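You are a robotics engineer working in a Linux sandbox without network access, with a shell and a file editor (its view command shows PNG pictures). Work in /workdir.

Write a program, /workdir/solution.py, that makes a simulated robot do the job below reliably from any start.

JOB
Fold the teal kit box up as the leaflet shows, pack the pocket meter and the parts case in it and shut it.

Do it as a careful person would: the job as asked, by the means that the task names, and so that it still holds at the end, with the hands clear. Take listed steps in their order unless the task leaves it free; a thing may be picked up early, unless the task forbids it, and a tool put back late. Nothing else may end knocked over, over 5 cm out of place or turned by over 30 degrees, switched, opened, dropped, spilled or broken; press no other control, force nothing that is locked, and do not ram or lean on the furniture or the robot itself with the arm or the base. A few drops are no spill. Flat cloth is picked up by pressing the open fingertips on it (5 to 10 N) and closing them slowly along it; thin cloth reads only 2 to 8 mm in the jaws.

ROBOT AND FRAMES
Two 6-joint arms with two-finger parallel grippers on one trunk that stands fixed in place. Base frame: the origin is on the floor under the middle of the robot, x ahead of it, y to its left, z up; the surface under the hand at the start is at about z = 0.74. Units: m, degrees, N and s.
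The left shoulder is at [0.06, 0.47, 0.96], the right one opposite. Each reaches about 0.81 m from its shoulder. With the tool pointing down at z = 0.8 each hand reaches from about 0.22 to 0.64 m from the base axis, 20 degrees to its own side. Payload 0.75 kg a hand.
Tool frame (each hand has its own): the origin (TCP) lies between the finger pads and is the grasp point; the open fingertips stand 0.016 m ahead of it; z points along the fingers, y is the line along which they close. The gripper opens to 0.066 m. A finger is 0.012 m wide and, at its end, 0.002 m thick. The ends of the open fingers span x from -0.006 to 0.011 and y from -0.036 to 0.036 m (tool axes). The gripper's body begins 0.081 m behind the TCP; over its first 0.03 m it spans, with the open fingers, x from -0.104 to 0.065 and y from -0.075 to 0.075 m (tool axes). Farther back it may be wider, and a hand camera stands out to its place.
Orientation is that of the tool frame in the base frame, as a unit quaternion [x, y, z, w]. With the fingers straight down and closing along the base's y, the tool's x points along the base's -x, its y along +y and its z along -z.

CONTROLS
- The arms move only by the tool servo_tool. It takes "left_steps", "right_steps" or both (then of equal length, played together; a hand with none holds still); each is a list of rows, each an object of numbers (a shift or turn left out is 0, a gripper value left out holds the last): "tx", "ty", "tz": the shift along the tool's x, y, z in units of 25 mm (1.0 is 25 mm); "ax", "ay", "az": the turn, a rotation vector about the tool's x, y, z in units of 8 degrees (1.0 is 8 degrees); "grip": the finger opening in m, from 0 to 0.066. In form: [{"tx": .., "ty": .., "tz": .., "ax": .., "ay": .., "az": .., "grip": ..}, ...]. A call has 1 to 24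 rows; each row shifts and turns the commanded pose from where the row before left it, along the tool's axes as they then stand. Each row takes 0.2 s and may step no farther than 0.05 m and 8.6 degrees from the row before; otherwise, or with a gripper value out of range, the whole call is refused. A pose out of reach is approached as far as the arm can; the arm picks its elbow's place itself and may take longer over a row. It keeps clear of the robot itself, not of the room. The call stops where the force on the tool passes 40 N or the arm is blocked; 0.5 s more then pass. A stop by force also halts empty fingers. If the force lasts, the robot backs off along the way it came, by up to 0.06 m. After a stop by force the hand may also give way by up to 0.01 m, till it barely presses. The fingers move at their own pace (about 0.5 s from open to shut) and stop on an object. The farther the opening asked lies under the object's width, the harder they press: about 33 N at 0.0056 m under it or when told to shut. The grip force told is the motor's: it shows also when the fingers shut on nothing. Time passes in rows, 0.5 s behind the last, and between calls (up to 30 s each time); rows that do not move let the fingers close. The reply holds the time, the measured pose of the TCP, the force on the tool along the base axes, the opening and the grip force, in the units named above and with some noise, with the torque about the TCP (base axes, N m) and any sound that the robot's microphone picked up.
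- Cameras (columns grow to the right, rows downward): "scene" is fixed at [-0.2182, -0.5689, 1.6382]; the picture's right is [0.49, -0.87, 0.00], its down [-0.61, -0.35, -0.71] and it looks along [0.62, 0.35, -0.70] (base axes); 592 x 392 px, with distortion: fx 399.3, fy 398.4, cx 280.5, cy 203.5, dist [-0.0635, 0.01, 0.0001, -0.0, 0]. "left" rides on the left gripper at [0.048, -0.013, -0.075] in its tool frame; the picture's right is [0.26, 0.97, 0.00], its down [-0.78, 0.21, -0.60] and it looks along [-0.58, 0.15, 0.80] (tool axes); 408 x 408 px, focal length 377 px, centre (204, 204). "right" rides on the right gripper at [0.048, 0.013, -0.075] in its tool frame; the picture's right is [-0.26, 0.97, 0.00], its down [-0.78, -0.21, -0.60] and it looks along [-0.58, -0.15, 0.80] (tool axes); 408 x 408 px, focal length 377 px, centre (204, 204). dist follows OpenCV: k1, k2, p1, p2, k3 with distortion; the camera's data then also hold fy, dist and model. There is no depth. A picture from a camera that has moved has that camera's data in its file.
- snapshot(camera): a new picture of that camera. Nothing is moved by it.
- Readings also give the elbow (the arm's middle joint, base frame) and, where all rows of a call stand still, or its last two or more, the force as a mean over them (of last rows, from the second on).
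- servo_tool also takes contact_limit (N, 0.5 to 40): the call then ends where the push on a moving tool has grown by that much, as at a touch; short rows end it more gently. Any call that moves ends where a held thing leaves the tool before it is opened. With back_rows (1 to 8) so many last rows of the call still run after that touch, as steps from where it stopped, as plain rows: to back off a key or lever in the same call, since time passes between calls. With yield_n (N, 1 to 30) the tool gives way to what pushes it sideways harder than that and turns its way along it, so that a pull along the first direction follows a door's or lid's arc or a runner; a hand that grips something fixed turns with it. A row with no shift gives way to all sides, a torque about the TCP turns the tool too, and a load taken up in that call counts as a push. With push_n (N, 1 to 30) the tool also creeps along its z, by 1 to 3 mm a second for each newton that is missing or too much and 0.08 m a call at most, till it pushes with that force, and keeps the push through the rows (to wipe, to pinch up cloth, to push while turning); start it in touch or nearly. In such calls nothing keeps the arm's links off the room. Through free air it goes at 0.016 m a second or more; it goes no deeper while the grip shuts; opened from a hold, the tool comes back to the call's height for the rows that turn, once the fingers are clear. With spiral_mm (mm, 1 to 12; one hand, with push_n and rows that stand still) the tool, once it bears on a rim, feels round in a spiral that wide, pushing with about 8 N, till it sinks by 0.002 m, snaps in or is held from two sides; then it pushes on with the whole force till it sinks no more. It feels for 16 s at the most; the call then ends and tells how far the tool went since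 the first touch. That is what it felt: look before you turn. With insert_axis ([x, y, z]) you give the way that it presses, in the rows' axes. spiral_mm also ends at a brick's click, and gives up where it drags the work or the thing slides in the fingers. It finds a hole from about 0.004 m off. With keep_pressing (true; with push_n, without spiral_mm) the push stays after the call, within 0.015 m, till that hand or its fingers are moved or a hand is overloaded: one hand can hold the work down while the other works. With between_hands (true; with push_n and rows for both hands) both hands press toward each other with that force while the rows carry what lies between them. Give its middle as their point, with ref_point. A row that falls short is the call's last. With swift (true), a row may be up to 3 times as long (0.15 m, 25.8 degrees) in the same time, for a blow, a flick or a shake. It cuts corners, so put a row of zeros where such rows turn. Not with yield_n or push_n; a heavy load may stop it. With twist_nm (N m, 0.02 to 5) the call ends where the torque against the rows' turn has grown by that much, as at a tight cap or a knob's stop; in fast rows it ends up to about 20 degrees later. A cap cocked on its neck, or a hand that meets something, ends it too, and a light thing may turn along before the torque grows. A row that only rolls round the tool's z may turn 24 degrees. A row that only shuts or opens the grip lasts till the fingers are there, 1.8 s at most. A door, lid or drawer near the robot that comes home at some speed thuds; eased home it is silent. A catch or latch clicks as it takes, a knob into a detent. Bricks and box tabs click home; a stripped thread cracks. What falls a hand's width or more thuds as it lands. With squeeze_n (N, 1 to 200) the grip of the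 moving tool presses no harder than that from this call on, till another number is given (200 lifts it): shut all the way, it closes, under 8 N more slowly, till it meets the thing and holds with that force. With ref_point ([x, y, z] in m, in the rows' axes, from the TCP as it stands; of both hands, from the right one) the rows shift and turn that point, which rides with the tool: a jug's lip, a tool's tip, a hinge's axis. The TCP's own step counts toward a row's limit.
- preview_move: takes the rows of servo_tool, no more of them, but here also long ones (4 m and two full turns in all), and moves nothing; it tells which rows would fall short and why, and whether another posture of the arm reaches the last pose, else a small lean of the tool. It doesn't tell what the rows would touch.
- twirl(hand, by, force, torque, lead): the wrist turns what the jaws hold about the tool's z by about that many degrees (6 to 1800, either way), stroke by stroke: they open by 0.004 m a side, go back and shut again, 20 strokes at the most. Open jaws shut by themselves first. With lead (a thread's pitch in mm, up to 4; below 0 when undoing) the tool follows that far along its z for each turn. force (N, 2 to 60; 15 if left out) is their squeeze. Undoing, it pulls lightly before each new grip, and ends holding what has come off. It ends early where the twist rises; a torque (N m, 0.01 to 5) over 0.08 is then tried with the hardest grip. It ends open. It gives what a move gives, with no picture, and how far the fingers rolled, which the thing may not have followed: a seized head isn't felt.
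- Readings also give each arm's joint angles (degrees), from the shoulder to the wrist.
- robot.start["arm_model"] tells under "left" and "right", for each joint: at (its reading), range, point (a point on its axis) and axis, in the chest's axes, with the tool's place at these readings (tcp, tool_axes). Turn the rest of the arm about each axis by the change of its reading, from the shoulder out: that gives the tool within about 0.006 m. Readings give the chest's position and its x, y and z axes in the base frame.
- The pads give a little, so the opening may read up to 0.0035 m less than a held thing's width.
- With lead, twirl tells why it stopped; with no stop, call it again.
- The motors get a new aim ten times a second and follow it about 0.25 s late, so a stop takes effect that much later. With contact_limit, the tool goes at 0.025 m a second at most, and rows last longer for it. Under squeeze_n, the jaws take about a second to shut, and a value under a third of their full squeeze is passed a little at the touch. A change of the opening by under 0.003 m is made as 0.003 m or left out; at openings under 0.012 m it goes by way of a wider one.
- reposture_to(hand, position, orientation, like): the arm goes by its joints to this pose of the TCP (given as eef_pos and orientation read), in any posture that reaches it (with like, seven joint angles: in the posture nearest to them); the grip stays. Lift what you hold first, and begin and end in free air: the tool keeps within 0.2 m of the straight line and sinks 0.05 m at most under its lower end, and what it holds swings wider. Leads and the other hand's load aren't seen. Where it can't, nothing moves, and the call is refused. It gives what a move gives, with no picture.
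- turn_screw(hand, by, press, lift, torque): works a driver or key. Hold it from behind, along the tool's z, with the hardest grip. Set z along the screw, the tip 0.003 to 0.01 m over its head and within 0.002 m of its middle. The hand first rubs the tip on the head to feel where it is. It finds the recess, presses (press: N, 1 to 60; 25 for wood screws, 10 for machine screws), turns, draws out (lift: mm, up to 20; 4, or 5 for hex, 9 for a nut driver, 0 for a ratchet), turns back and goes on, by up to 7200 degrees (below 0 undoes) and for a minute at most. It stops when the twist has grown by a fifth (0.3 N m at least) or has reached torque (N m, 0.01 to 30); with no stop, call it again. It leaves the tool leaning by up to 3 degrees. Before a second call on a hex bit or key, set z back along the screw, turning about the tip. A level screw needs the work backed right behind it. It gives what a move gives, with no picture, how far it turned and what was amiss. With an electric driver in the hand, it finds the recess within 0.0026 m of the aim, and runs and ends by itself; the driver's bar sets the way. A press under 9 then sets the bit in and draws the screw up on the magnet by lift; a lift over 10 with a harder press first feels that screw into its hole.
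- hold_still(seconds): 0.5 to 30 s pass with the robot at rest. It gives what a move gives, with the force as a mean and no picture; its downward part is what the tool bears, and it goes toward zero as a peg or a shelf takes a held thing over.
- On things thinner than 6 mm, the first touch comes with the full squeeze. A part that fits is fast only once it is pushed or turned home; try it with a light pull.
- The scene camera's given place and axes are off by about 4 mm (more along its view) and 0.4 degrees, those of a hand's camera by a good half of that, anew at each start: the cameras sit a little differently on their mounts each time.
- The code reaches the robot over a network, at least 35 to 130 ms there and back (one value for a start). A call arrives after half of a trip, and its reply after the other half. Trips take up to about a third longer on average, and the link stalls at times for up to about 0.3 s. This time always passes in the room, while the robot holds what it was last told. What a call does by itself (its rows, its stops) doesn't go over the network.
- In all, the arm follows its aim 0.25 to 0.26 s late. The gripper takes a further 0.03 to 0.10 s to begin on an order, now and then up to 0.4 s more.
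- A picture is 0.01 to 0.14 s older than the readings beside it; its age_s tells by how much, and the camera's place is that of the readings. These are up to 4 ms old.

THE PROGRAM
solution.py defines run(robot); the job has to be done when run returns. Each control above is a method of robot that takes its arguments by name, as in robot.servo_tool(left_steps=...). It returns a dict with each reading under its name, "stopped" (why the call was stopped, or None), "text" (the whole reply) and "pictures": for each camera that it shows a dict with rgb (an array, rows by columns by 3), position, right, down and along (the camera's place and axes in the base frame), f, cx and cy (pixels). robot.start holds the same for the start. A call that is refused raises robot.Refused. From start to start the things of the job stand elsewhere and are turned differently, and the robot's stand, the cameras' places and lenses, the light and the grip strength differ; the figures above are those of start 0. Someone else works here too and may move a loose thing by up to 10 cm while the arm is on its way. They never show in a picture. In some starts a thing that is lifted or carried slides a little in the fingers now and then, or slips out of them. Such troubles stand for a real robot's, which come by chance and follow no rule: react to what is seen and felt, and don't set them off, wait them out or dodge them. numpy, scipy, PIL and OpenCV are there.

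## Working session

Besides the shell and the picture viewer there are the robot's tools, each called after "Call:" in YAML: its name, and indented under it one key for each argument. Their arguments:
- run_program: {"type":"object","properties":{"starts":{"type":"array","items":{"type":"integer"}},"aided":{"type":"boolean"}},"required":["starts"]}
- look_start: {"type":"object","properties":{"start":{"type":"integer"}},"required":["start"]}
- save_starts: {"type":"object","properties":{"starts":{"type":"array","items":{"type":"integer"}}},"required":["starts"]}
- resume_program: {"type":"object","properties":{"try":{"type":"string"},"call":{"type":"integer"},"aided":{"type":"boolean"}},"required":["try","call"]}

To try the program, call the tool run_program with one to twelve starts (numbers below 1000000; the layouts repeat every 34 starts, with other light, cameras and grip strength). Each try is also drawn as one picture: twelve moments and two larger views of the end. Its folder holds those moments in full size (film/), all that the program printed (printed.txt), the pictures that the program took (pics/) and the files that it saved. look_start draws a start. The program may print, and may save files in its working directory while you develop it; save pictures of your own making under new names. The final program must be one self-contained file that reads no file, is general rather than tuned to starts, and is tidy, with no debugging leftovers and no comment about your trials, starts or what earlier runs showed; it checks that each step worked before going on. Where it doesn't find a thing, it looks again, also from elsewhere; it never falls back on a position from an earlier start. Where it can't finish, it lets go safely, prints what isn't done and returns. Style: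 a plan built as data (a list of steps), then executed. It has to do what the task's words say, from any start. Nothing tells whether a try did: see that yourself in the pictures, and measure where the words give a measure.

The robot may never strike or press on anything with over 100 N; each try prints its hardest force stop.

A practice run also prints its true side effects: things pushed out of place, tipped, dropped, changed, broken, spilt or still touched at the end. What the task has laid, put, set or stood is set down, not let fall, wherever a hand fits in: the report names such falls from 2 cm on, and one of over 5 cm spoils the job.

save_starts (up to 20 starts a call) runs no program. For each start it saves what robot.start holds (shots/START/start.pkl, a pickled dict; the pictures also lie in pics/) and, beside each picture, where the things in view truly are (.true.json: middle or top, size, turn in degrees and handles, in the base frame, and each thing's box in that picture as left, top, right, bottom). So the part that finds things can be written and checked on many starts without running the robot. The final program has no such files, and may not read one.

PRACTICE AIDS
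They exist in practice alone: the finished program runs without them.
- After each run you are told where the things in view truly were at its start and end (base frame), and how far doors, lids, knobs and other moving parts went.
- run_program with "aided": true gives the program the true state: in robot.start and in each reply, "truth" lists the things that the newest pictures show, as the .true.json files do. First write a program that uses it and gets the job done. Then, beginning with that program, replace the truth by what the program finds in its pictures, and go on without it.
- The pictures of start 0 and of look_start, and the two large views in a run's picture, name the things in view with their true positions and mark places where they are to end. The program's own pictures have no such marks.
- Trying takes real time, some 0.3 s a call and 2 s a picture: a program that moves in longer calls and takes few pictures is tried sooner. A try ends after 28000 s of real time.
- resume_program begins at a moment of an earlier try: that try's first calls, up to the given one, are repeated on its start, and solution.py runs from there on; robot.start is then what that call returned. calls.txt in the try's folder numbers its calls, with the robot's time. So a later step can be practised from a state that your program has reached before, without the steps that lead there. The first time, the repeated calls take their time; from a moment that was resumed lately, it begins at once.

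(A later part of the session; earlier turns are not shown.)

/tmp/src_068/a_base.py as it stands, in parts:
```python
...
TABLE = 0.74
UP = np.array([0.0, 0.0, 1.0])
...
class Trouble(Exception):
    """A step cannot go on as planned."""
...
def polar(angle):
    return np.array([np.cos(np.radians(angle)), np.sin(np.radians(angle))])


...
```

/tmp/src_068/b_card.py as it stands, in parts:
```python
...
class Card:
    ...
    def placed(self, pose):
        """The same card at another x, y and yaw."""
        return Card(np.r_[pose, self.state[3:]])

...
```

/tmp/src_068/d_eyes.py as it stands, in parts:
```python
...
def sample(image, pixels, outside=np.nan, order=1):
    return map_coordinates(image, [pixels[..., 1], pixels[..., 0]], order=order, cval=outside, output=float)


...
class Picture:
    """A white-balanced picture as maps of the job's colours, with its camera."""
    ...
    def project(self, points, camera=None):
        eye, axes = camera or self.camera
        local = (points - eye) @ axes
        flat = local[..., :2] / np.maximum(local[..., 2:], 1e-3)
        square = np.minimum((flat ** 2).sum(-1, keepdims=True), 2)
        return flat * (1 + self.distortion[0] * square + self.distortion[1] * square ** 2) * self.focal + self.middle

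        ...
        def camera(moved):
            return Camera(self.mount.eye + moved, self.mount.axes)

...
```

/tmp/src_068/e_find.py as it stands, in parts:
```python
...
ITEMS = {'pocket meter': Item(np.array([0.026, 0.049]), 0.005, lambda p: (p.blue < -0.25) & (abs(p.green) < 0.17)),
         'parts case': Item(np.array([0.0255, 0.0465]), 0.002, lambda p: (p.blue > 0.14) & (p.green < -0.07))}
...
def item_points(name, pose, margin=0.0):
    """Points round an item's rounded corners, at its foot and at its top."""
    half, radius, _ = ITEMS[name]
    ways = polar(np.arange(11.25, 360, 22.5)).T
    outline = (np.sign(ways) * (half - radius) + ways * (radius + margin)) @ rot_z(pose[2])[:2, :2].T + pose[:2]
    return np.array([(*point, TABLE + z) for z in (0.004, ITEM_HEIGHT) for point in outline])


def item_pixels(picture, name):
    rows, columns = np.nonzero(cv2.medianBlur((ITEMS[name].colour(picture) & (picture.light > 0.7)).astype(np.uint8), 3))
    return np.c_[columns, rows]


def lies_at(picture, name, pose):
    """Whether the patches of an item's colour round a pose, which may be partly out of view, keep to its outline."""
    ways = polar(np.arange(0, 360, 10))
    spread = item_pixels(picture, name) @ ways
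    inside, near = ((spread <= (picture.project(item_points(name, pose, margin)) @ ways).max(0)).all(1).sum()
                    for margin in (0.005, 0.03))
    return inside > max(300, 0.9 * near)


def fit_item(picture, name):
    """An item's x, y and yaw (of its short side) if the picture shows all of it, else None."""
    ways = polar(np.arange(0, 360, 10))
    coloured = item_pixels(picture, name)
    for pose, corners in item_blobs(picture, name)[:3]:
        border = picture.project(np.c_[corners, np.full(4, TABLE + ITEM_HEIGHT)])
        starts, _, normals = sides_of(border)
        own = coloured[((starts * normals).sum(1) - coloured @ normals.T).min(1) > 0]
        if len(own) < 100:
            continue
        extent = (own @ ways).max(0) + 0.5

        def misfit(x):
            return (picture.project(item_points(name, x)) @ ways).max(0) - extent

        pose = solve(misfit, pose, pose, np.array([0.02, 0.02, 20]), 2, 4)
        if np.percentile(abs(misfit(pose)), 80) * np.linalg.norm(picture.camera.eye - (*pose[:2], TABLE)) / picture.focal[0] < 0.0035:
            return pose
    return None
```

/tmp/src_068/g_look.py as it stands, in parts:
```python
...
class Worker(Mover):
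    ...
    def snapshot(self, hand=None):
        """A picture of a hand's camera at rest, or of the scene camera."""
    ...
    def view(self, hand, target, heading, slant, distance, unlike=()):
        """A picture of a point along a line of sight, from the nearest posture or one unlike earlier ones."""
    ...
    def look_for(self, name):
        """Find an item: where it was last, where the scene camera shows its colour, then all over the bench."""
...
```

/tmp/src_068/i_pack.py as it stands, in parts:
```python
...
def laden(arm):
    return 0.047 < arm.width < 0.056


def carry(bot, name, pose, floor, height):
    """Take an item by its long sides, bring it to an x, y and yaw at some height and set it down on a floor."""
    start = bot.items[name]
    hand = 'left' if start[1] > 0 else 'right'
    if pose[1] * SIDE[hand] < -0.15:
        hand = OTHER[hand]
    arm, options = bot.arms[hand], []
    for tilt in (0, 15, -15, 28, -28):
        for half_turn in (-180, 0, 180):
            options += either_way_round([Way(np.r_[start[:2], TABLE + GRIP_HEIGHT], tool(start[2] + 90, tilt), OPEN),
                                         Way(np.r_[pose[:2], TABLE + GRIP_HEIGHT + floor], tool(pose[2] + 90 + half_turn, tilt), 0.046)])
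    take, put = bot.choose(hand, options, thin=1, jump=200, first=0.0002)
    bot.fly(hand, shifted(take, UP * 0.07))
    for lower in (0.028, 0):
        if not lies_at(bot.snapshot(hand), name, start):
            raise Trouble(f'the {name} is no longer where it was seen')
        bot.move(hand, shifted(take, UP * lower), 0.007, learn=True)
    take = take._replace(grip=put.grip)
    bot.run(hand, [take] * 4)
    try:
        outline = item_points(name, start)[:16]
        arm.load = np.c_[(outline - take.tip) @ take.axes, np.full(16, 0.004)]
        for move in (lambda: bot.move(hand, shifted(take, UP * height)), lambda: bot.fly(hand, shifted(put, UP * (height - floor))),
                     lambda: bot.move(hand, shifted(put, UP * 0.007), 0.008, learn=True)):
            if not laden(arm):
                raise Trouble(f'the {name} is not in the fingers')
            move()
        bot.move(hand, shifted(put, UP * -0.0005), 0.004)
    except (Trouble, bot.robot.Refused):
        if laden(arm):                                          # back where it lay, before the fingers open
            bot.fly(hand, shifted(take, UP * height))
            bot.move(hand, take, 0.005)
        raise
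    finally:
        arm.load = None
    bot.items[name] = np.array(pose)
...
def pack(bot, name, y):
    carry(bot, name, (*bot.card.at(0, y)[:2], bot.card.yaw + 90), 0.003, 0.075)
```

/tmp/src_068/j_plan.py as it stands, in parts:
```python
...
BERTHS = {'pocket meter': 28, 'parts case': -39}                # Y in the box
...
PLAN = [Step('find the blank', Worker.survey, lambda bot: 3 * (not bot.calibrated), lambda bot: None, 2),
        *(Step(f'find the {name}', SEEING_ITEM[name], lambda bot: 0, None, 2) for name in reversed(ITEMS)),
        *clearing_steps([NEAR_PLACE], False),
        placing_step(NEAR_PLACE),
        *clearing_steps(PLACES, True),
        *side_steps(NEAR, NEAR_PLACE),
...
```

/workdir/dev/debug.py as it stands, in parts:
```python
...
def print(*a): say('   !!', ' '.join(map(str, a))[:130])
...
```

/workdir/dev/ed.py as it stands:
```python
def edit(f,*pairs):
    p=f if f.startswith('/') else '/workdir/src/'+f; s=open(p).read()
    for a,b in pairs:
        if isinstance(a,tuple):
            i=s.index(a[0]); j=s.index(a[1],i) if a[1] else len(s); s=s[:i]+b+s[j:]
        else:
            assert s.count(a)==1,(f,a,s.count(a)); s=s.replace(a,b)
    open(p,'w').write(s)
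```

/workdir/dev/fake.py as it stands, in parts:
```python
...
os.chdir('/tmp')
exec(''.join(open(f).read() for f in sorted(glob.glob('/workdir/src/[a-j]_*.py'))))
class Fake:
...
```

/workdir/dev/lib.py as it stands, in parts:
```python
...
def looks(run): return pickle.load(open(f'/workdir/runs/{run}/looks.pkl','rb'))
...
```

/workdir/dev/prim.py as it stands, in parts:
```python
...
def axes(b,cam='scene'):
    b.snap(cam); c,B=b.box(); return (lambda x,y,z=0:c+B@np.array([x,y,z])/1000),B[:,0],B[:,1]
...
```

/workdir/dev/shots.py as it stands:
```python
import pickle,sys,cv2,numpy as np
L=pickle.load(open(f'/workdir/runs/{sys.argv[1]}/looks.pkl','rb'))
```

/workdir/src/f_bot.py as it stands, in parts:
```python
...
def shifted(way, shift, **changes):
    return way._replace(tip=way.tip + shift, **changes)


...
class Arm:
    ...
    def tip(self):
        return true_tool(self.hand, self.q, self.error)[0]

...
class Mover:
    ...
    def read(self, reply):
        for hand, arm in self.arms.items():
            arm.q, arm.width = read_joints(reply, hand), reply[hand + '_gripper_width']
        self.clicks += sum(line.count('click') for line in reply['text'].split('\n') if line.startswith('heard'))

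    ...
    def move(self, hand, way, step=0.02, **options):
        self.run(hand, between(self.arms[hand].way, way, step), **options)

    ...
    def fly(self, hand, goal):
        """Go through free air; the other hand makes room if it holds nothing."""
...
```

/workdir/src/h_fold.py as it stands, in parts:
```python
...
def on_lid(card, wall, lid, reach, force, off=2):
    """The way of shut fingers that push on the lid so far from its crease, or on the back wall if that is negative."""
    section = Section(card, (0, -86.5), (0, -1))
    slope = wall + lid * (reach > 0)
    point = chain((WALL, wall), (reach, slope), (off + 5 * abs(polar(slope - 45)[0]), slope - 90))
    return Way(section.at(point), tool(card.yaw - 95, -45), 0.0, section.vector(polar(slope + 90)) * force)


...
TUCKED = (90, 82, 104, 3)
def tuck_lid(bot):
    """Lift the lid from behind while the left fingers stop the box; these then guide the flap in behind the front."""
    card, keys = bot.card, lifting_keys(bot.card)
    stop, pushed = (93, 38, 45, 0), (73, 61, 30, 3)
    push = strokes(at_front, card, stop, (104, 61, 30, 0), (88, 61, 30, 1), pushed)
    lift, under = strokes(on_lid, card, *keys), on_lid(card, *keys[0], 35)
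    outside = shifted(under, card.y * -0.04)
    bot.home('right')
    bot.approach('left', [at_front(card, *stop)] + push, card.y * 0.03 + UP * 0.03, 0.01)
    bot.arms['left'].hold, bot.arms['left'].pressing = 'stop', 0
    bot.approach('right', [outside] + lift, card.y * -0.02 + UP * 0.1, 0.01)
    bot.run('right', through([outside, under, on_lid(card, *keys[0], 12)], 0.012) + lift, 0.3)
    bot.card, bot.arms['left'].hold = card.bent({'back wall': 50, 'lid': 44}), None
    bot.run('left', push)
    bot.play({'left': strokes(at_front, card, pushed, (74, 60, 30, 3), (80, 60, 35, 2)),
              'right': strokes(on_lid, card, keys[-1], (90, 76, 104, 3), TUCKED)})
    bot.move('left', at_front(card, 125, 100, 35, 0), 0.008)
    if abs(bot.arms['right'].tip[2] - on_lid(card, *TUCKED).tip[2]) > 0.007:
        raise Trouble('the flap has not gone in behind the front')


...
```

```bash
cd /workdir; python3 - <<'E'
exec(open('/workdir/dev/ed.py').read())
edit('h_fold.py', ("    if abs(bot.arms['right'].tip[2] - on_lid(card, *TUCKED).tip[2]) > 0.007:","    if bot.arms['right'].tip[2] > on_lid(card, *TUCKED).tip[2] + 0.004:"))
E
rm dev/opt.txt
cat > dev/mkgrasp.py <<'E'
import pickle,glob,numpy as np
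exec(''.join(open(f).read() for f in sorted(glob.glob('/workdir/src/[a-j]_*.py'))))
out=[]
for d in sorted(glob.glob('/workdir/runs/0[56]*_start*')):
    try: L=pickle.load(open(d+'/looks.pkl','rb'))
    except Exception: continue
    pose={}
    for l in L:
        if l['kind']!='snap' or not l['hand'] or 'truth' not in l: continue
        name=next((n for n in ITEMS if n in l['step']),None)
        if not name: continue
        p=Picture(l['data'],l['hand'],l['q']); p.camera=p.placed(l['error'])
        if p.camera.eye[2]<TABLE+0.2:
            if name in pose: out.append(dict(run=d[14:],n=l['n'],name=name,pose=pose[name][0],was=pose[name][1],now=l['truth'].get(name),data=l['data'],hand=l['hand'],q=l['q'],error=l['error']))
        else:
            f=fit_item(p,name)
            if f is not None and np.linalg.norm(p.project(np.r_[f[:2],TABLE])-204)<90: pose[name]=f,l['truth'].get(name)
pickle.dump(out,open('/tmp/grasp.pkl','wb')); print(len(out))
for o in out:
    m=np.linalg.norm(np.subtract(o['was']['centre'],o['now']['centre']))
    if m>0.003: print(o['run'],o['n'],o['name'],round(m,3),o['was']['yaw'],o['now']['yaw'])
E
time python3 dev/mkgrasp.py; grep -h -A3 "^2[67] " runs/06[68]*/out.txt | head -0; for r in runs/06[68]*; do awk '/^2[67] /{s=1} /^28 /{s=0} s&&/found/{printf "%s ",$0} ' $r/out.txt | sed -E 's/found (pocket|parts) //g; s/ +/ /g; s/z [0-9.]+ tilt//g; s/None//g' | cut -c1-330; echo; done | head -30
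```

```text
213
057_start3 429 pocket meter 0.097 0.0 1.0
066_start42 57 pocket meter 0.082 0.0 -1.0
066_start43 58 pocket meter 0.066 127.0 127.0
068_start36 56 pocket meter 0.069 66.0 66.0
068_start46 347 pocket meter 0.062 0.0 0.0
068_start46 354 pocket meter 0.068 0.0 1.0
068_start46 356 pocket meter 0.068 0.0 1.0
068_start50 340 pocket meter 0.057 -166.0 -166.0
 meter #396 [522 375] 1 err [-3.3 -3.3] -0  0 meter #412 [371 48] -91 err [-2.7 -3.9] -0  0 case #417 [500 -360] 1 err [-6.1 -2.5] 0  0 case #436 [372 -18] -91 err [-1.6 0.2] -0  0 

 meter #331 [490 415] 14 err [3.3 0.0] -0  0 meter #347 [370 41] -90 err [3.7 -1.5] 1  0 case #352 [501 -375] 0 err [4.0 0.5] 0  0 case #370 [372 -25] -91 err [4.6 2.4] -1  0 

 meter #335 [520 377] -0 err [-0.4 4.1] -0  0 meter #351 [363 53] -92 err [-0.5 0.3] -0  0 case #356 [569 -461] -82 err [4.0 0.6] -0  0 case #375 [368 -15] -93 err [2.2 2.1] -1  0 

 meter #333 [516 401] 38 err [2.6 -0.9] -1  0 meter #349 [382 48] -89 err [2.7 -0.7] -0  0 case #354 [502 -358] 0 err [3.2 2.9] -1  0 case #373 [384 -16] -89 err [2.7 3.8] 0  0 

 meter #325 [516 489] -43 err [-1.6 0.4] -0  0 meter #341 [366 48] -92 err [-0.7 -1.2] 0  0 case #346 [498 -359] 0 err [-1.7 0.4] -1  0 case #365 [367 -16] -91 err [-0.8 3.1] -0  0 

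 meter #374 [520 375] -0 err [7.3 -4.7] -0  0 meter #390 [371 55] -90 err [5.2 -4.0] -0  0 case #395 [500 -358] 0 err [0.5 -3.5] 0  0 case #414 [372 -8] -91 err [4.1 -2.4] -1  0 

 meter #357 [519 375] 0 err [-2.4 4.3] 0  0 meter #373 [372 55] -90 err [1.6 3.6] 1  0 case #378 [498 -362] 0 err [6.5 6.0] 1  0 case #397 [377 -12] -90 err [3.4 7.1] 1  0 

 meter #362 [498 484] -29 err [-0.9 -3.3] 0  0 meter #378 [370 50] 87 err [-1.3 -2.3] -0  0 case #385 [499 -361] 0 err [-3.9 -3.8] -1  0 case #404 [368 -16] 87 err [-1.1 1.9] -0  0 

 meter #362 [519 375] -0 err [1.2 2.2] -0  0 meter #378 [379 45] -89 err [2.7 0.2] 0  0 case #383 [577 -279] 26 err [3.8 3.6] 0  0 case #403 [381 -19] -88 err [3.0 1.9] 1  0 

 meter #399 [542 361] -90 err [0.4 4.2] -0  0 meter #415 [364 52] -88 err [4.6 1.3] 1  0 case #420 [541 -482] -90 err [5.6 3.2] -0  0 case #439 [368 -12] -88 err [3.8 4.8] -0  0 

 meter #358 [542 346] -90 err [0.4 3.3] 0  0 meter #374 [370 44] -89 err [2.0 2.1] -0  0 case #379 [523 -374] -0 err [3.6 5.3] -0  0 case #398 [370 -21] -89 err [3.6 6.1] -0  0 

 meter #332 [517 376] -0 err [5.1 -3.2] -0  0 meter #348 [371 47] -90 err [3.2 -2.6] -0  0 case #353 [500 -359] -0 err [0.8 -0.6] -0  0 case #372 [372 -16] -91 err [3.1 0.9] -0  0 

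 meter #344 [542 346] -90 err [-1.4 -4.5] -1  0 meter #360 [369 54] -89 err [-3.2 -3.5] -0  0 case #365 [526 -320] -34 err [-6.3 -1.9] -1  0 case #384 [368 -14] -90 err [-3.1 -1.0] -1  0 

 meter #370 [552 290] 63 err [-1.1 1.5] 1  0 meter #386 [368 55] -91 err [-1.4 -2.7] 0  0 case #391 [544 -421] -90 err [-2.9 -3.9] -0  0 case #409 [368 -8] -91 err [-0.7 0.9] -0  0 

 meter #364 [521 373] 0 err [-4.1 2.1] 0  0 meter #380 [368 50] 87 err [-0.9 -0.5] 1  0 case #385 [527 -347] 2 err [-0.1 1.3] 0  0 case #404 [363 -17] 86 err [-0.8 4.4] 0  0 

real	1m1.608s
user	0m57.130s
sys	0m4.089s
```

```bash
cd /workdir; cat > /tmp/t1.py <<'E'
import pickle,glob,numpy as np
exec(''.join(open(f).read() for f in sorted(glob.glob('/workdir/src/[a-j]_*.py'))))
D=pickle.load(open('/tmp/grasp.pkl','rb'))
def gaps(p,name,pose):
    corners=item_points(name,pose)[17::4]; px=p.project(corners); col=item_pixels(p,name)
    seen=sample(p.clear,px,0,0)>0
    if not len(col): return np.array([99])
    d=cKDTree(col).query(px)[0]*((corners-p.camera.eye)@p.camera.axes[:,2])/p.focal[0]*1000
    return d[seen]
import collections; H=collections.defaultdict(list)
for o in D:
    p=Picture(o['data'],o['hand'],o['q']); p.camera=p.placed(o['error'])
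    m=np.linalg.norm(np.subtract(o['was']['centre'],o['now']['centre']))
    g=gaps(p,o['name'],o['pose']); ok=lies_at(p,o['name'],o['pose'])
    if m>0.003 or not ok or len(g)==0 or g.max()>4: print(o['run'],o['n'],o['name'],round(m,3),ok,g.round(1),round(p.camera.eye[2],3))
    if m<0.003:
        H[o['name'],'n'].append(len(g)); H[o['name'],'g'].append(g.max() if len(g) else 0)
        for s in (-0.015,0.015):
            q=o['pose']+np.r_[s*polar(o['pose'][2]+90),0]; g=gaps(p,o['name'],q)
            H[o['name'],'caught'].append((not lies_at(p,o['name'],q)) or (len(g) and g.max()>7))
for k,v in H.items(): print(k,np.mean(v),np.max(v),np.min(v))
E
python3 /tmp/t1.py
```

```text
056_start0 318 pocket meter 0.0 True [0.2 4.6] 0.906
057_start3 429 pocket meter 0.097 False [38.6] 0.906
066_start42 57 pocket meter 0.082 False [49.8 91.1] 0.862
066_start43 58 pocket meter 0.066 False [22.8 47.8] 0.863
068_start36 56 pocket meter 0.069 False [31.8] 0.86
068_start40 374 pocket meter 0.0 True [0.7 4. ] 0.848
068_start46 347 pocket meter 0.062 False [57.3 25.9] 0.906
068_start46 354 pocket meter 0.068 False [10.2 57.7] 0.904
068_start46 356 pocket meter 0.068 False [10.2] 0.862
068_start50 340 pocket meter 0.057 True [50.4 52. ] 0.862
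('pocket meter', 'n') 1.9428571428571428 3 1
('pocket meter', 'g') 1.4942558782125674 4.6132916744540315 0.10117288376076627
('pocket meter', 'caught') 0.9904761904761905 True False
('parts case', 'n') 2.09 3 1
('parts case', 'g') 1.5308474134421848 3.0695634615270837 0.11782048732768595
('parts case', 'caught') 1.0 True True
```

```bash
cd /workdir; python3 - <<'E'
exec(open('/workdir/dev/ed.py').read())
edit('e_find.py', (("def lies_at","def fit_item"),
'''def lies_at(picture, name, pose, slack, height=0.0):
    """Whether an item's colour keeps to its outline at a pose and reaches those of its corners that are in view."""
    def outline(margin):
        return picture.project(item_points(name, pose, margin) + UP * height)

    ways, coloured = polar(np.arange(0, 360, 10)), item_pixels(picture, name)
    inside, near = ((coloured @ ways <= (outline(margin) @ ways).max(0)).all(1).sum() for margin in (slack, slack + 0.025))
    if inside < max(300, 0.9 * near):
        return False
    corners = outline(0)[17::4]
    leeway = np.linalg.norm(outline(slack + 0.003)[17::4] - corners, axis=1)
    return not any((cKDTree(coloured).query(corners)[0] > 1.3 * leeway) & (sample(picture.clear, corners, 0, 0) > 0))


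'''))
s=open('/workdir/src/i_pack.py').read()
edit('i_pack.py', ("lies_at(bot.snapshot(hand), name, start)","lies_at(bot.snapshot(hand), name, start, 0.005)"),
(("        for move in (lambda","        bot.move(hand, shifted(put, UP * -0.0005)"),
'''        check_load(arm, name)
        bot.move(hand, shifted(take, UP * height))
        check_load(arm, name)
        bot.fly(hand, shifted(put, UP * (height - floor)))
        check_load(arm, name)
        if not lies_at(bot.snapshot(hand), name, pose, 0.014, height):
            raise Trouble(f'the {name} has shifted in the fingers')
        bot.move(hand, shifted(put, UP * 0.007), 0.008, learn=True)
'''),
("def carry(", '''def check_load(arm, name):
    if not laden(arm):
        raise Trouble(f'the {name} is not in the fingers')


def carry('''))
E
cat > /tmp/t1.py <<'E'
import pickle,glob,numpy as np
exec(''.join(open(f).read() for f in sorted(glob.glob('/workdir/src/[a-j]_*.py'))))
D=pickle.load(open('/tmp/grasp.pkl','rb'))
import collections; H=collections.defaultdict(list)
for o in D:
    p=Picture(o['data'],o['hand'],o['q']); p.camera=p.placed(o['error'])
    m=np.linalg.norm(np.subtract(o['was']['centre'],o['now']['centre']))
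    ok=lies_at(p,o['name'],o['pose'],0.005)
    if m>0.003 or not ok: print(o['run'],o['n'],o['name'],round(m,3),ok)
    if m<0.003:
        for s in (-0.02,-0.012,-0.005,-0.002,0.002,0.005,0.012,0.02):
            q=o['pose']+np.r_[abs(s)*np.sign(s)*polar(o['pose'][2]+90),0]
            H[o['name'],abs(s)].append([lies_at(p,o['name'],q,0.005),lies_at(p,o['name'],q,0.014)])
for k,v in sorted(H.items()): print(k,np.mean(v,axis=0).round(2))
E
python3 /tmp/t1.py
cat > dev/hook.py <<'E'
def shut_lid(bot):
    for name, y in BERTHS.items():
        bot.look_for(name); pack(bot, name, y); bot.look_for(name)
    raise Done
PLAN[-1] = PLAN[-1]._replace(act=shut_lid)
E
echo "dict(hook=1)" > dev/opt.txt; ./mk
```

```text
057_start3 429 pocket meter 0.097 False
066_start42 57 pocket meter 0.082 False
066_start43 58 pocket meter 0.066 False
068_start36 56 pocket meter 0.069 False
068_start46 347 pocket meter 0.062 False
068_start46 354 pocket meter 0.068 False
068_start46 356 pocket meter 0.068 False
068_start50 340 pocket meter 0.057 False
('parts case', 0.002) [1. 1.]
('parts case', 0.005) [1. 1.]
('parts case', 0.012) [0.05 1.  ]
('parts case', 0.02) [0.   0.48]
('pocket meter', 0.002) [1. 1.]
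('pocket meter', 0.005) [1. 1.]
('pocket meter', 0.012) [0.02 1.  ]
('pocket meter', 0.02) [0.   0.15]
1924 solution.py
```

Call:
resume_program:
  try: "068_start36"
  call: 400
  aided: true

```text
start 36: the program ran to its end; ended at 1158 s after 38 calls; force stops 0; side effects: none; picture: runs/074_start36/film.png
truly, at the start (base frame, m): teal kit box middle [0.425, -0.064, 0.741], turned 157.0 degrees; pocket meter middle [0.312, 0.273, 0.748], turned 66.0 degrees; teal kit box inside top [0.424, -0.066, 0.743], turned 157.0 degrees; parts case middle [0.357, -0.4, 0.751], turned -47.0 degrees; teal kit box right front ear middle [0.367, 0.083, 0.742], turned to -0.0 degrees (shut 90.0, open 0.0); teal kit box right side middle [0.322, -0.02, 0.742], turned to -0.0 degrees (shut 90.0, open 0.0); teal kit box front wall middle [0.468, 0.038, 0.741], turned to -0.0 degrees (shut 90.0, open 0.0); teal kit box wall top middle [0.479, 0.064, 0.741], turned to -0.0 degrees (shut 90.0, open 0.0); teal kit box inner wall middle [0.49, 0.089, 0.741], turned to -0.0 degrees (shut 90.0, open 0.0); teal kit box lid middle [0.339, -0.264, 0.742], turned to 0.0 degrees (shut 90.0, open 0.0); teal kit box back wall middle [0.381, -0.166, 0.741], turned to -0.0 degrees (shut 90.0, open 0.0); teal kit box right lid wing middle [0.245, -0.227, 0.742], turned to -0.0 degrees (shut 90.0, open 0.0); teal kit box left lid wing middle [0.431, -0.306, 0.742], turned to 0.0 degrees (shut 90.0, open 0.0); teal kit box right back ear middle [0.279, -0.122, 0.741], turned to 0.0 degrees (shut 90.0, open 0.0); teal kit box left back ear middle [0.483, -0.209, 0.741], turned to 0.0 degrees (shut 90.0, open 0.0); teal kit box lid flap middle [0.299, -0.357, 0.741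], turned to -0.0 degrees (shut 90.0, open 0.0)
truly, at the end (base frame, m): teal kit box middle [0.365, 0.016, 0.741], turned -180.0 degrees; pocket meter middle [0.365, 0.043, 0.751], turned 90.0 degrees; teal kit box inside top [0.365, 0.014, 0.743], turned -180.0 degrees; parts case middle [0.366, -0.026, 0.751], turned -90.0 degrees; teal kit box right back ear middle [0.306, -0.067, 0.766], turned to 90.8 degrees (shut 90.0, open 0.0); teal kit box right lid wing middle [0.284, -0.198, 0.79], turned to 87.8 degrees (shut 90.0, open 0.0); teal kit box back wall middle [0.366, -0.094, 0.747], turned to 13.6 degrees (shut 90.0, open 0.0); teal kit box left back ear middle [0.425, -0.067, 0.766], turned to 89.3 degrees (shut 90.0, open 0.0); teal kit box lid middle [0.366, -0.198, 0.771], turned to -1.1 degrees (shut 90.0, open 0.0); teal kit box right side middle [0.278, 0.015, 0.766], turned to 89.2 degrees (shut 90.0, open 0.0); teal kit box left lid wing middle [0.449, -0.196, 0.79], turned to 87.9 degrees (shut 90.0, open 0.0); orange pulley middle [0.351, 0.475, 0.762], turned 180.0 degrees; teal kit box lid flap middle [0.367, -0.276, 0.808], turned to 81.6 degrees (shut 90.0, open 0.0); teal kit box left side middle [0.452, 0.017, 0.766], turned to 89.2 degrees (shut 90.0, open 0.0); teal kit box wall top middle [0.364, 0.1, 0.791], turned to 89.8 degrees (shut 90.0, open 0.0); pulley rest middle [0.35, 0.475, 0.745], turned -90.0 degrees
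truly, parts that move: teal kit box right front ear turns from 90 (shut) to 0 (open) degrees: -0 at the start, -0 to -0 on the way, -0 at the end; teal kit box right side turns from 90 (shut) to 0 (open) degrees: -0 at the start, -0 to 89.2 on the way, 89.2 at the end; teal kit box front wall turns from 90 (shut) to 0 (open) degrees: -0 at the start, -0 to 89.4 on the way, 89.4 at the end; teal kit box wall top turns from 90 (shut) to 0 (open) degrees: -0 at the start, -0 to 89.8 on the way, 89.8 at the end; teal kit box inner wall turns from 90 (shut) to 0 (open) degrees: -0 at the start, -0 to 89.3 on the way, 89.3 at the end; teal kit box lid turns from 90 (shut) to 0 (open) degrees: 0 at the start, -1.1 to 0 on the way, -1.1 at the end; teal kit box back wall turns from 90 (shut) to 0 (open) degrees: -0 at the start, -0 to 13.7 on the way, 13.6 at the end; teal kit box right lid wing turns from 90 (shut) to 0 (open) degrees: -0 at the start, -0 to 87.8 on the way, 87.8 at the end
```

```bash
cd /workdir; ./vv 074_start36 4 | cut -c1-150; ./mont -c 5 -s 0.8 074_start36
```

```text
   act #402
   found pocket meter #405 [371 44] -89 err [2.7 1.7] -0 z 0.751 tilt 0
#406 1114s carry/fly l tip [1.1 26.0 75.2] err [-1.8 -0.0 -0.3] F [-12 16 1] w66.1 | [0.365 0.013 1.   ] bw=14 fl=82
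#408 1116s carry/move l tip [1.6 27.9 32.0] err [-1.4 1.8 -1.5] F [1 -2 4] w66.1 | [0.365 0.013 1.   ] bw=14 fl=82
#410 1118s carry/move l tip [2.3 26.1 6.4] err [-0.7 0.0 0.9] F [2 -2 6] w65.8 | [0.365 0.016 0.   ] bw=14 fl=82
#411 1119s pack/carry l tip [2.5 26.6 5.9] err [-0.5 0.5 0.4] F [5 -8 -2] w51.3 | [0.365 0.016 0.   ] bw=14 fl=82
#412 1121s carry/move l tip [3.0 27.0 82.3] err [0.0 0.9 1.8] F [1 0 -9] w51.3 | [0.365 0.016 0.   ] bw=14 fl=82
#413 1122s carry/fly l tip [-1.7 29.2 82.0] err [-1.7 1.2 1.5] F [15 -19 -5] w51.3 | [0.365 0.016 0.   ] bw=14 fl=82
#415 1124s carry/move l tip [-1.5 28.1 11.5] err [-1.5 0.1 -4.0] F [2 -3 3] w51.3 | [0.365 0.016 0.   ] bw=14 fl=82
#416 1125s carry/move l tip [-0.9 27.8 8.7] err [-0.9 -0.2 0.7] F [-3 3 3] w51.3 | [0.365 0.016 0.   ] bw=14 fl=82
#417 1127s pack/carry l tip [0.3 28.4 8.5] err [0.3 0.4 0.0] F [6 -9 -2] w58.3 | [0.365 0.016 0.   ] bw=14 fl=82
#418 1129s carry/rise l tip [0.8 28.9 105.7] err [0.8 0.9 2.2] F [-0 -1 -8] w58.3 | [0.365 0.016 0.   ] bw=14 fl=82
   found pocket meter #420 [367 45] -90 err [1.6 1.8] 0 z 0.751 tilt 0
   found parts case #423 [369 -18] -89 err [3.0 6.8] 1 z 0.751 tilt 0
#424 1142s carry/fly r tip [0.8 -35.9 75.8] err [0.1 -0.0 0.3] F [-12 -18 -0] w66.1 | [0.365 0.016 0.   ] bw=14
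#426 1144s carry/move r tip [0.2 -37.8 29.4] err [-0.5 -2.0 -4.1] F [2 3 4] w66.1 | [0.365 0.016 0.   ] bw=14
#428 1146s carry/move r tip [0.6 -36.6 5.0] err [-0.1 -0.7 -0.5] F [-8 -13 6] w65.8 | [0.365 0.016 0.   ] bw=14
#429 1147s pack/carry r tip [0.4 -36.3 4.0] err [-0.3 -0.4 -1.5] F [10 14 -2] w49.3 | [0.365 0.016 0.   ] bw=14
#430 1149s carry/move r tip [-0.7 -35.6 80.4] err [-1.4 0.2 -0.1] F [-0 -1 -8] w49.3 | [0.365 0.016 0.   ] bw=14
#431 1150s carry/fly r tip [-2.6 -39.2 78.9] err [-2.6 -0.2 -1.6] F [13 20 -4] w49.3 | [0.365 0.016 0.   ] bw=14
#433 1152s carry/move r tip [-0.1 -39.1 15.4] err [-0.1 -0.1 -0.1] F [2 4 4] w49.3 | [0.365 0.016 0.   ] bw=14
#434 1153s carry/move r tip [0.4 -38.6 7.8] err [0.4 0.4 -0.2] F [-2 -2 3] w49.3 | [0.365 0.016 0.   ] bw=14
#435 1154s pack/carry r tip [0.4 -39.7 7.6] err [0.4 -0.7 -0.9] F [-1 1 -2] w58.3 | [0.365 0.016 0.   ] bw=14
#436 1156s carry/rise r tip [1.0 -39.0 105.7] err [1.0 -0.0 2.2] F [-0 -1 -7] w58.3 | [0.365 0.016 0.   ] bw=14
   found parts case #438 [369 -19] -90 err [3.2 6.6] 0 z 0.751 tilt 0
end #438 1158s real 67s cpu 3s
12 (978, 1630, 3)
```

View /workdir/view/a.png

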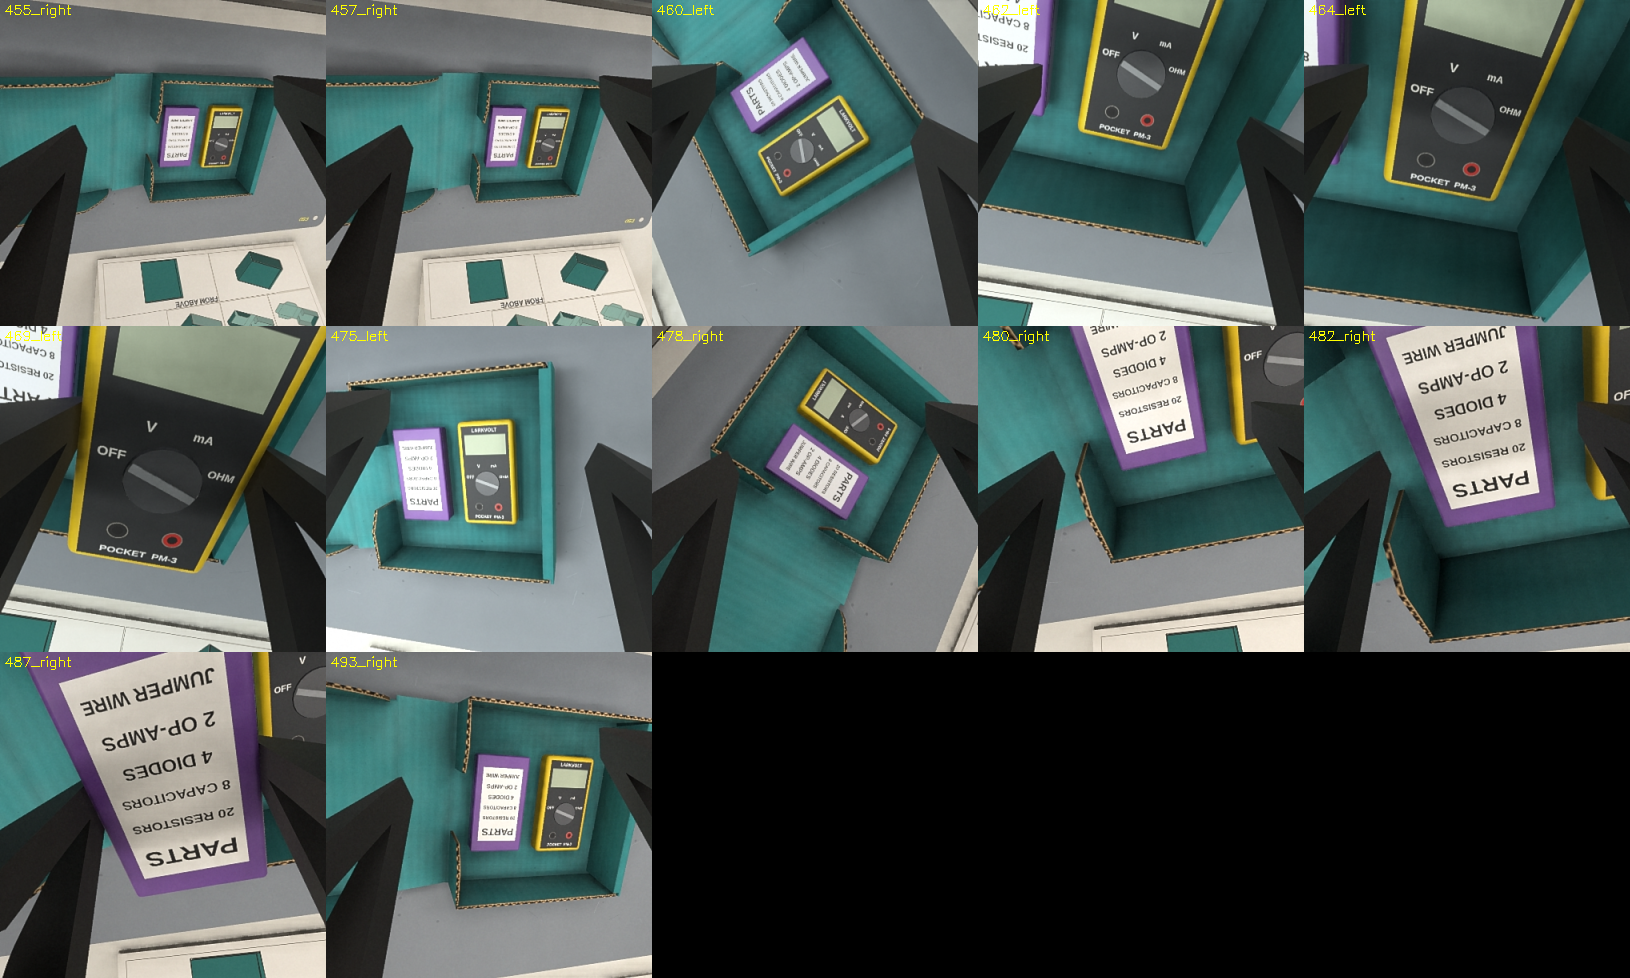

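```bash
cd /workdir; rm dev/opt.txt; ./mk; cp -r src /tmp/src_075
```

```text
1924 solution.py
```

Call:
run_program:
  starts: [50,68,69,71,72,73,77,81,82,83,86,87]
  aided: true

```text
start 50: the program ran to its end; ended at 1142 s after 422 calls; force stops 0; side effects: none; picture: runs/075_start50/film.png
truly, at the start (base frame, m): teal kit box middle [0.446, 0.045, 0.741], turned -175.0 degrees; pocket meter middle [0.487, 0.415, 0.748], turned -166.0 degrees; teal kit box inside top [0.446, 0.044, 0.743], turned -175.0 degrees; parts case middle [0.311, -0.306, 0.748], turned -79.0 degrees; teal kit box inner wall middle [0.431, 0.211, 0.741], turned to 0.0 degrees (shut 90.0, open 0.0); teal kit box wall top middle [0.433, 0.184, 0.741], turned to -0.0 degrees (shut 90.0, open 0.0); teal kit box front wall middle [0.436, 0.156, 0.741], turned to -0.0 degrees (shut 90.0, open 0.0); teal kit box right back ear middle [0.346, -0.075, 0.741], turned to 0.0 degrees (shut 90.0, open 0.0); teal kit box right lid wing middle [0.366, -0.184, 0.741], turned to 0.0 degrees (shut 90.0, open 0.0); teal kit box left front ear middle [0.546, 0.168, 0.741], turned to -0.0 degrees (shut 90.0, open 0.0); teal kit box right front ear middle [0.325, 0.147, 0.741], turned to -0.0 degrees (shut 90.0, open 0.0); teal kit box back wall middle [0.457, -0.066, 0.741], turned to -0.0 degrees (shut 90.0, open 0.0); teal kit box lid middle [0.467, -0.171, 0.741], turned to 0.0 degrees (shut 90.0, open 0.0); teal kit box right side middle [0.336, 0.035, 0.741], turned to 0.0 degrees (shut 90.0, open 0.0); teal kit box lid flap middle [0.476, -0.272, 0.741], turned to 0.0 degrees (shut 90.0, open 0.0); teal kit box left side middle [0.557, 0.056, 0.741], turned to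 0.0 degrees (shut 90.0, open 0.0)
truly, at the end (base frame, m): teal kit box middle [0.364, 0.024, 0.741], turned 178.0 degrees; pocket meter middle [0.436, 0.33, 0.748], turned -175.0 degrees; teal kit box inside top [0.364, 0.023, 0.743], turned 178.0 degrees; parts case middle [0.518, -0.378, 0.748], turned -179.0 degrees; teal kit box lid flap middle [0.355, -0.266, 0.811], turned to 80.8 degrees (shut 90.0, open 0.0); teal kit box right lid wing middle [0.275, -0.185, 0.789], turned to 88.3 degrees (shut 90.0, open 0.0); teal kit box lid middle [0.357, -0.189, 0.77], turned to 7.7 degrees (shut 90.0, open 0.0); teal kit box left lid wing middle [0.441, -0.19, 0.789], turned to 85.8 degrees (shut 90.0, open 0.0); teal kit box wall top middle [0.366, 0.108, 0.791], turned to 89.1 degrees (shut 90.0, open 0.0); teal kit box front wall middle [0.366, 0.111, 0.766], turned to 89.4 degrees (shut 90.0, open 0.0); orange pulley middle [0.401, 0.575, 0.762], turned 180.0 degrees; teal kit box back wall middle [0.36, -0.087, 0.745], turned to 7.7 degrees (shut 90.0, open 0.0); pulley rest middle [0.4, 0.575, 0.745], turned -90.0 degrees; teal kit box right back ear middle [0.302, -0.057, 0.766], turned to 90.9 degrees (shut 90.0, open 0.0); teal kit box left back ear middle [0.42, -0.061, 0.766], turned to 88.4 degrees (shut 90.0, open 0.0); teal kit box right side middle [0.277, 0.027, 0.766], turned to 89.1 degrees (shut 90.0, open 0.0)
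truly, parts that move: teal kit box inner wall turns from 90 (shut) to 0 (open) degrees: 0 at the start, 0 to 109.5 on the way, 90 at the end; teal kit box wall top turns from 90 (shut) to 0 (open) degrees: -0 at the start, -0.3 to 98.2 on the way, 89.1 at the end; teal kit box front wall turns from 90 (shut) to 0 (open) degrees: -0 at the start, -1.2 to 90.6 on the way, 89.4 at the end; teal kit box right back ear turns from 90 (shut) to 0 (open) degrees: 0 at the start, -23.7 to 152.9 on the way, 90.9 at the end; teal kit box right lid wing turns from 90 (shut) to 0 (open) degrees: 0 at the start, 0 to 147.8 on the way, 88.3 at the end; teal kit box left front ear turns from 90 (shut) to 0 (open) degrees: -0 at the start, -28.4 to 150.6 on the way, 89.6 at the end; teal kit box right front ear turns from 90 (shut) to 0 (open) degrees: -0 at the start, -23.7 to 151.9 on the way, 89.6 at the end; teal kit box back wall turns from 90 (shut) to 0 (open) degrees: -0 at the start, -1 to 74 on the way, 7.7 at the end

start 68: the program ran to its end; ended at 1190 s after 429 calls; force stops 0; side effects: none; picture: runs/075_start68/film.png
truly, at the start (base frame, m): teal kit box middle [0.414, -0.004, 0.742], turned 169.0 degrees; pocket meter middle [0.435, 0.295, 0.748], turned 27.0 degrees; teal kit box inside top [0.413, -0.005, 0.743], turned 169.0 degrees; parts case middle [0.573, -0.283, 0.748], turned -154.0 degrees; teal kit box right front ear middle [0.326, 0.128, 0.742], turned to 0.0 degrees (shut 90.0, open 0.0); teal kit box right side middle [0.304, 0.017, 0.742], turned to -0.0 degrees (shut 90.0, open 0.0); teal kit box front wall middle [0.434, 0.106, 0.742], turned to 0.0 degrees (shut 90.0, open 0.0); teal kit box wall top middle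 [0.44, 0.133, 0.742], turned to 0.0 degrees (shut 90.0, open 0.0); teal kit box inner wall middle [0.445, 0.16, 0.742], turned to 0.0 degrees (shut 90.0, open 0.0); teal kit box right lid wing middle [0.273, -0.201, 0.741], turned to 0.0 degrees (shut 90.0, open 0.0); teal kit box lid middle [0.373, -0.217, 0.741], turned to 0.1 degrees (shut 90.0, open 0.0); teal kit box back wall middle [0.393, -0.113, 0.742], turned to -0.1 degrees (shut 90.0, open 0.0); teal kit box left front ear middle [0.544, 0.086, 0.742], turned to 0.0 degrees (shut 90.0, open 0.0); teal kit box left side middle [0.523, -0.025, 0.742], turned to -0.0 degrees (shut 90.0, open 0.0); teal kit box lid flap middle [0.354, -0.317, 0.741], turned to -0.0 degrees (shut 90.0, open 0.0); teal kit box left lid wing middle [0.471, -0.239, 0.741], turned to 0.0 degrees (shut 90.0, open 0.0)
truly, at the end (base frame, m): teal kit box middle [0.369, 0.021, 0.741], turned 179.0 degrees; pocket meter middle [0.37, 0.048, 0.751], turned 89.0 degrees; teal kit box inside top [0.369, 0.019, 0.743], turned 179.0 degrees; parts case middle [0.367, -0.018, 0.751], turned 89.0 degrees; orange pulley middle [0.351, 0.475, 0.762], turned 180.0 degrees; pulley rest middle [0.35, 0.475, 0.745], turned -90.0 degrees; teal kit box wall top middle [0.371, 0.104, 0.791], turned to 88.2 degrees (shut 90.0, open 0.0); teal kit box front wall middle [0.371, 0.108, 0.766], turned to 89.4 degrees (shut 90.0, open 0.0); white bearing cap middle [0.389, 0.567, 0.762], turned -90.0 degrees; blue thumb nut middle [0.3, 0.56, 0.747], turned -90.0 degrees; white bearing post middle [0.461, 0.567, 0.773], turned -90.0 degrees; teal kit box back wall middle [0.368, -0.066, 0.766], turned to 90.4 degrees (shut 90.0, open 0.0); teal kit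 box right back ear middle [0.309, -0.062, 0.766], turned to 89.9 degrees (shut 90.0, open 0.0); teal kit box left back ear middle [0.427, -0.064, 0.766], turned to 89.9 degrees (shut 90.0, open 0.0); green brush holder middle [0.384, 0.623, 0.777], turned -90.0 degrees; motor parts holder middle [0.425, 0.595, 0.75], turned -90.0 degrees
truly, parts that move: teal kit box right front ear turns from 90 (shut) to 0 (open) degrees: 0 at the start, -26.5 to 152.3 on the way, 89.6 at the end; teal kit box right side turns from 90 (shut) to 0 (open) degrees: -0 at the start, -0 to 145.6 on the way, 89.5 at the end; teal kit box front wall turns from 90 (shut) to 0 (open) degrees: 0 at the start, -1.9 to 90.6 on the way, 89.4 at the end; teal kit box wall top turns from 90 (shut) to 0 (open) degrees: 0 at the start, -0.3 to 98.1 on the way, 88.2 at the end; teal kit box inner wall turns from 90 (shut) to 0 (open) degrees: 0 at the start, 0 to 109 on the way, 90.9 at the end; teal kit box right lid wing turns from 90 (shut) to 0 (open) degrees: 0 at the start, 0 to 144.9 on the way, 87.9 at the end; teal kit box lid turns from 90 (shut) to 0 (open) degrees: 0.1 at the start, -4.2 to 91.9 on the way, 91.9 at the end; teal kit box back wall turns from 90 (shut) to 0 (open) degrees: -0.1 at the start, -1.5 to 90.5 on the way, 90.4 at the end

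start 69: the program ran to its end; ended at 1150 s after 407 calls; force stops 0; side effects: none; picture: runs/075_start69/film.png
truly, at the start (base frame, m): teal kit box middle [0.402, -0.082, 0.742], turned -161.0 degrees; pocket meter middle [0.477, 0.291, 0.748], turned -125.0 degrees; teal kit box inside top [0.403, -0.084, 0.743], turned -161.0 degrees; parts case middle [0.403, -0.377, 0.751], turned -113.0 degrees; teal kit box inner wall middle [0.348, 0.075, 0.741], turned to 0.0 degrees (shut 90.0, open 0.0); teal kit box wall top middle [0.357, 0.049, 0.741], turned to 0.0 degrees (shut 90.0, open 0.0); teal kit box front wall middle [0.366, 0.023, 0.742], turned to 0.0 degrees (shut 90.0, open 0.0); teal kit box right front ear middle [0.261, -0.012, 0.741], turned to 0.0 degrees (shut 90.0, open 0.0); teal kit box left front ear middle [0.471, 0.06, 0.742], turned to -0.0 degrees (shut 90.0, open 0.0); teal kit box right back ear middle [0.334, -0.223, 0.741], turned to 0.0 degrees (shut 90.0, open 0.0); teal kit box back wall middle [0.439, -0.187, 0.741], turned to -0.0 degrees (shut 90.0, open 0.0); teal kit box right lid wing middle [0.379, -0.324, 0.741], turned to -0.0 degrees (shut 90.0, open 0.0); teal kit box right side middle [0.297, -0.118, 0.741], turned to 0.0 degrees (shut 90.0, open 0.0); teal kit box lid middle [0.473, -0.287, 0.741], turned to 0.0 degrees (shut 90.0, open 0.0); teal kit box left side middle [0.507, -0.046, 0.742], turned to -0.0 degrees (shut 90.0, open 0.0); teal kit box left back ear middle [0.543, -0.151, 0.742], turned to 0.0 degrees (shut 90.0, open 0.0)
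truly, at the end (base frame, m): teal kit box middle [0.368, 0.02, 0.741], turned 180.0 degrees; pocket meter middle [0.371, 0.052, 0.751], turned -91.0 degrees; teal kit box inside top [0.368, 0.018, 0.743], turned 180.0 degrees; parts case middle [0.369, -0.018, 0.751], turned -90.0 degrees; teal kit box wall top middle [0.369, 0.103, 0.791], turned to 88.2 degrees (shut 90.0, open 0.0); teal kit box front wall middle [0.369, 0.107, 0.766], turned to 89.4 degrees (shut 90.0, open 0.0); teal kit box right back ear middle [0.309, -0.063, 0.766], turned to 89.8 degrees (shut 90.0, open 0.0); teal kit box back wall middle [0.368, -0.067, 0.766], turned to 90.3 degrees (shut 90.0, open 0.0); teal kit box left back ear middle [0.427, -0.064, 0.766], turned to 89.8 degrees (shut 90.0, open 0.0); teal kit box lid middle [0.368, 0.015, 0.787], turned to 92.0 degrees (shut 90.0, open 0.0); teal kit box right side middle [0.282, 0.02, 0.766], turned to 89.5 degrees (shut 90.0, open 0.0); teal kit box left lid wing middle [0.451, 0.017, 0.768], turned to 87.9 degrees (shut 90.0, open 0.0); teal kit box left side middle [0.455, 0.019, 0.766], turned to 89.5 degrees (shut 90.0, open 0.0)
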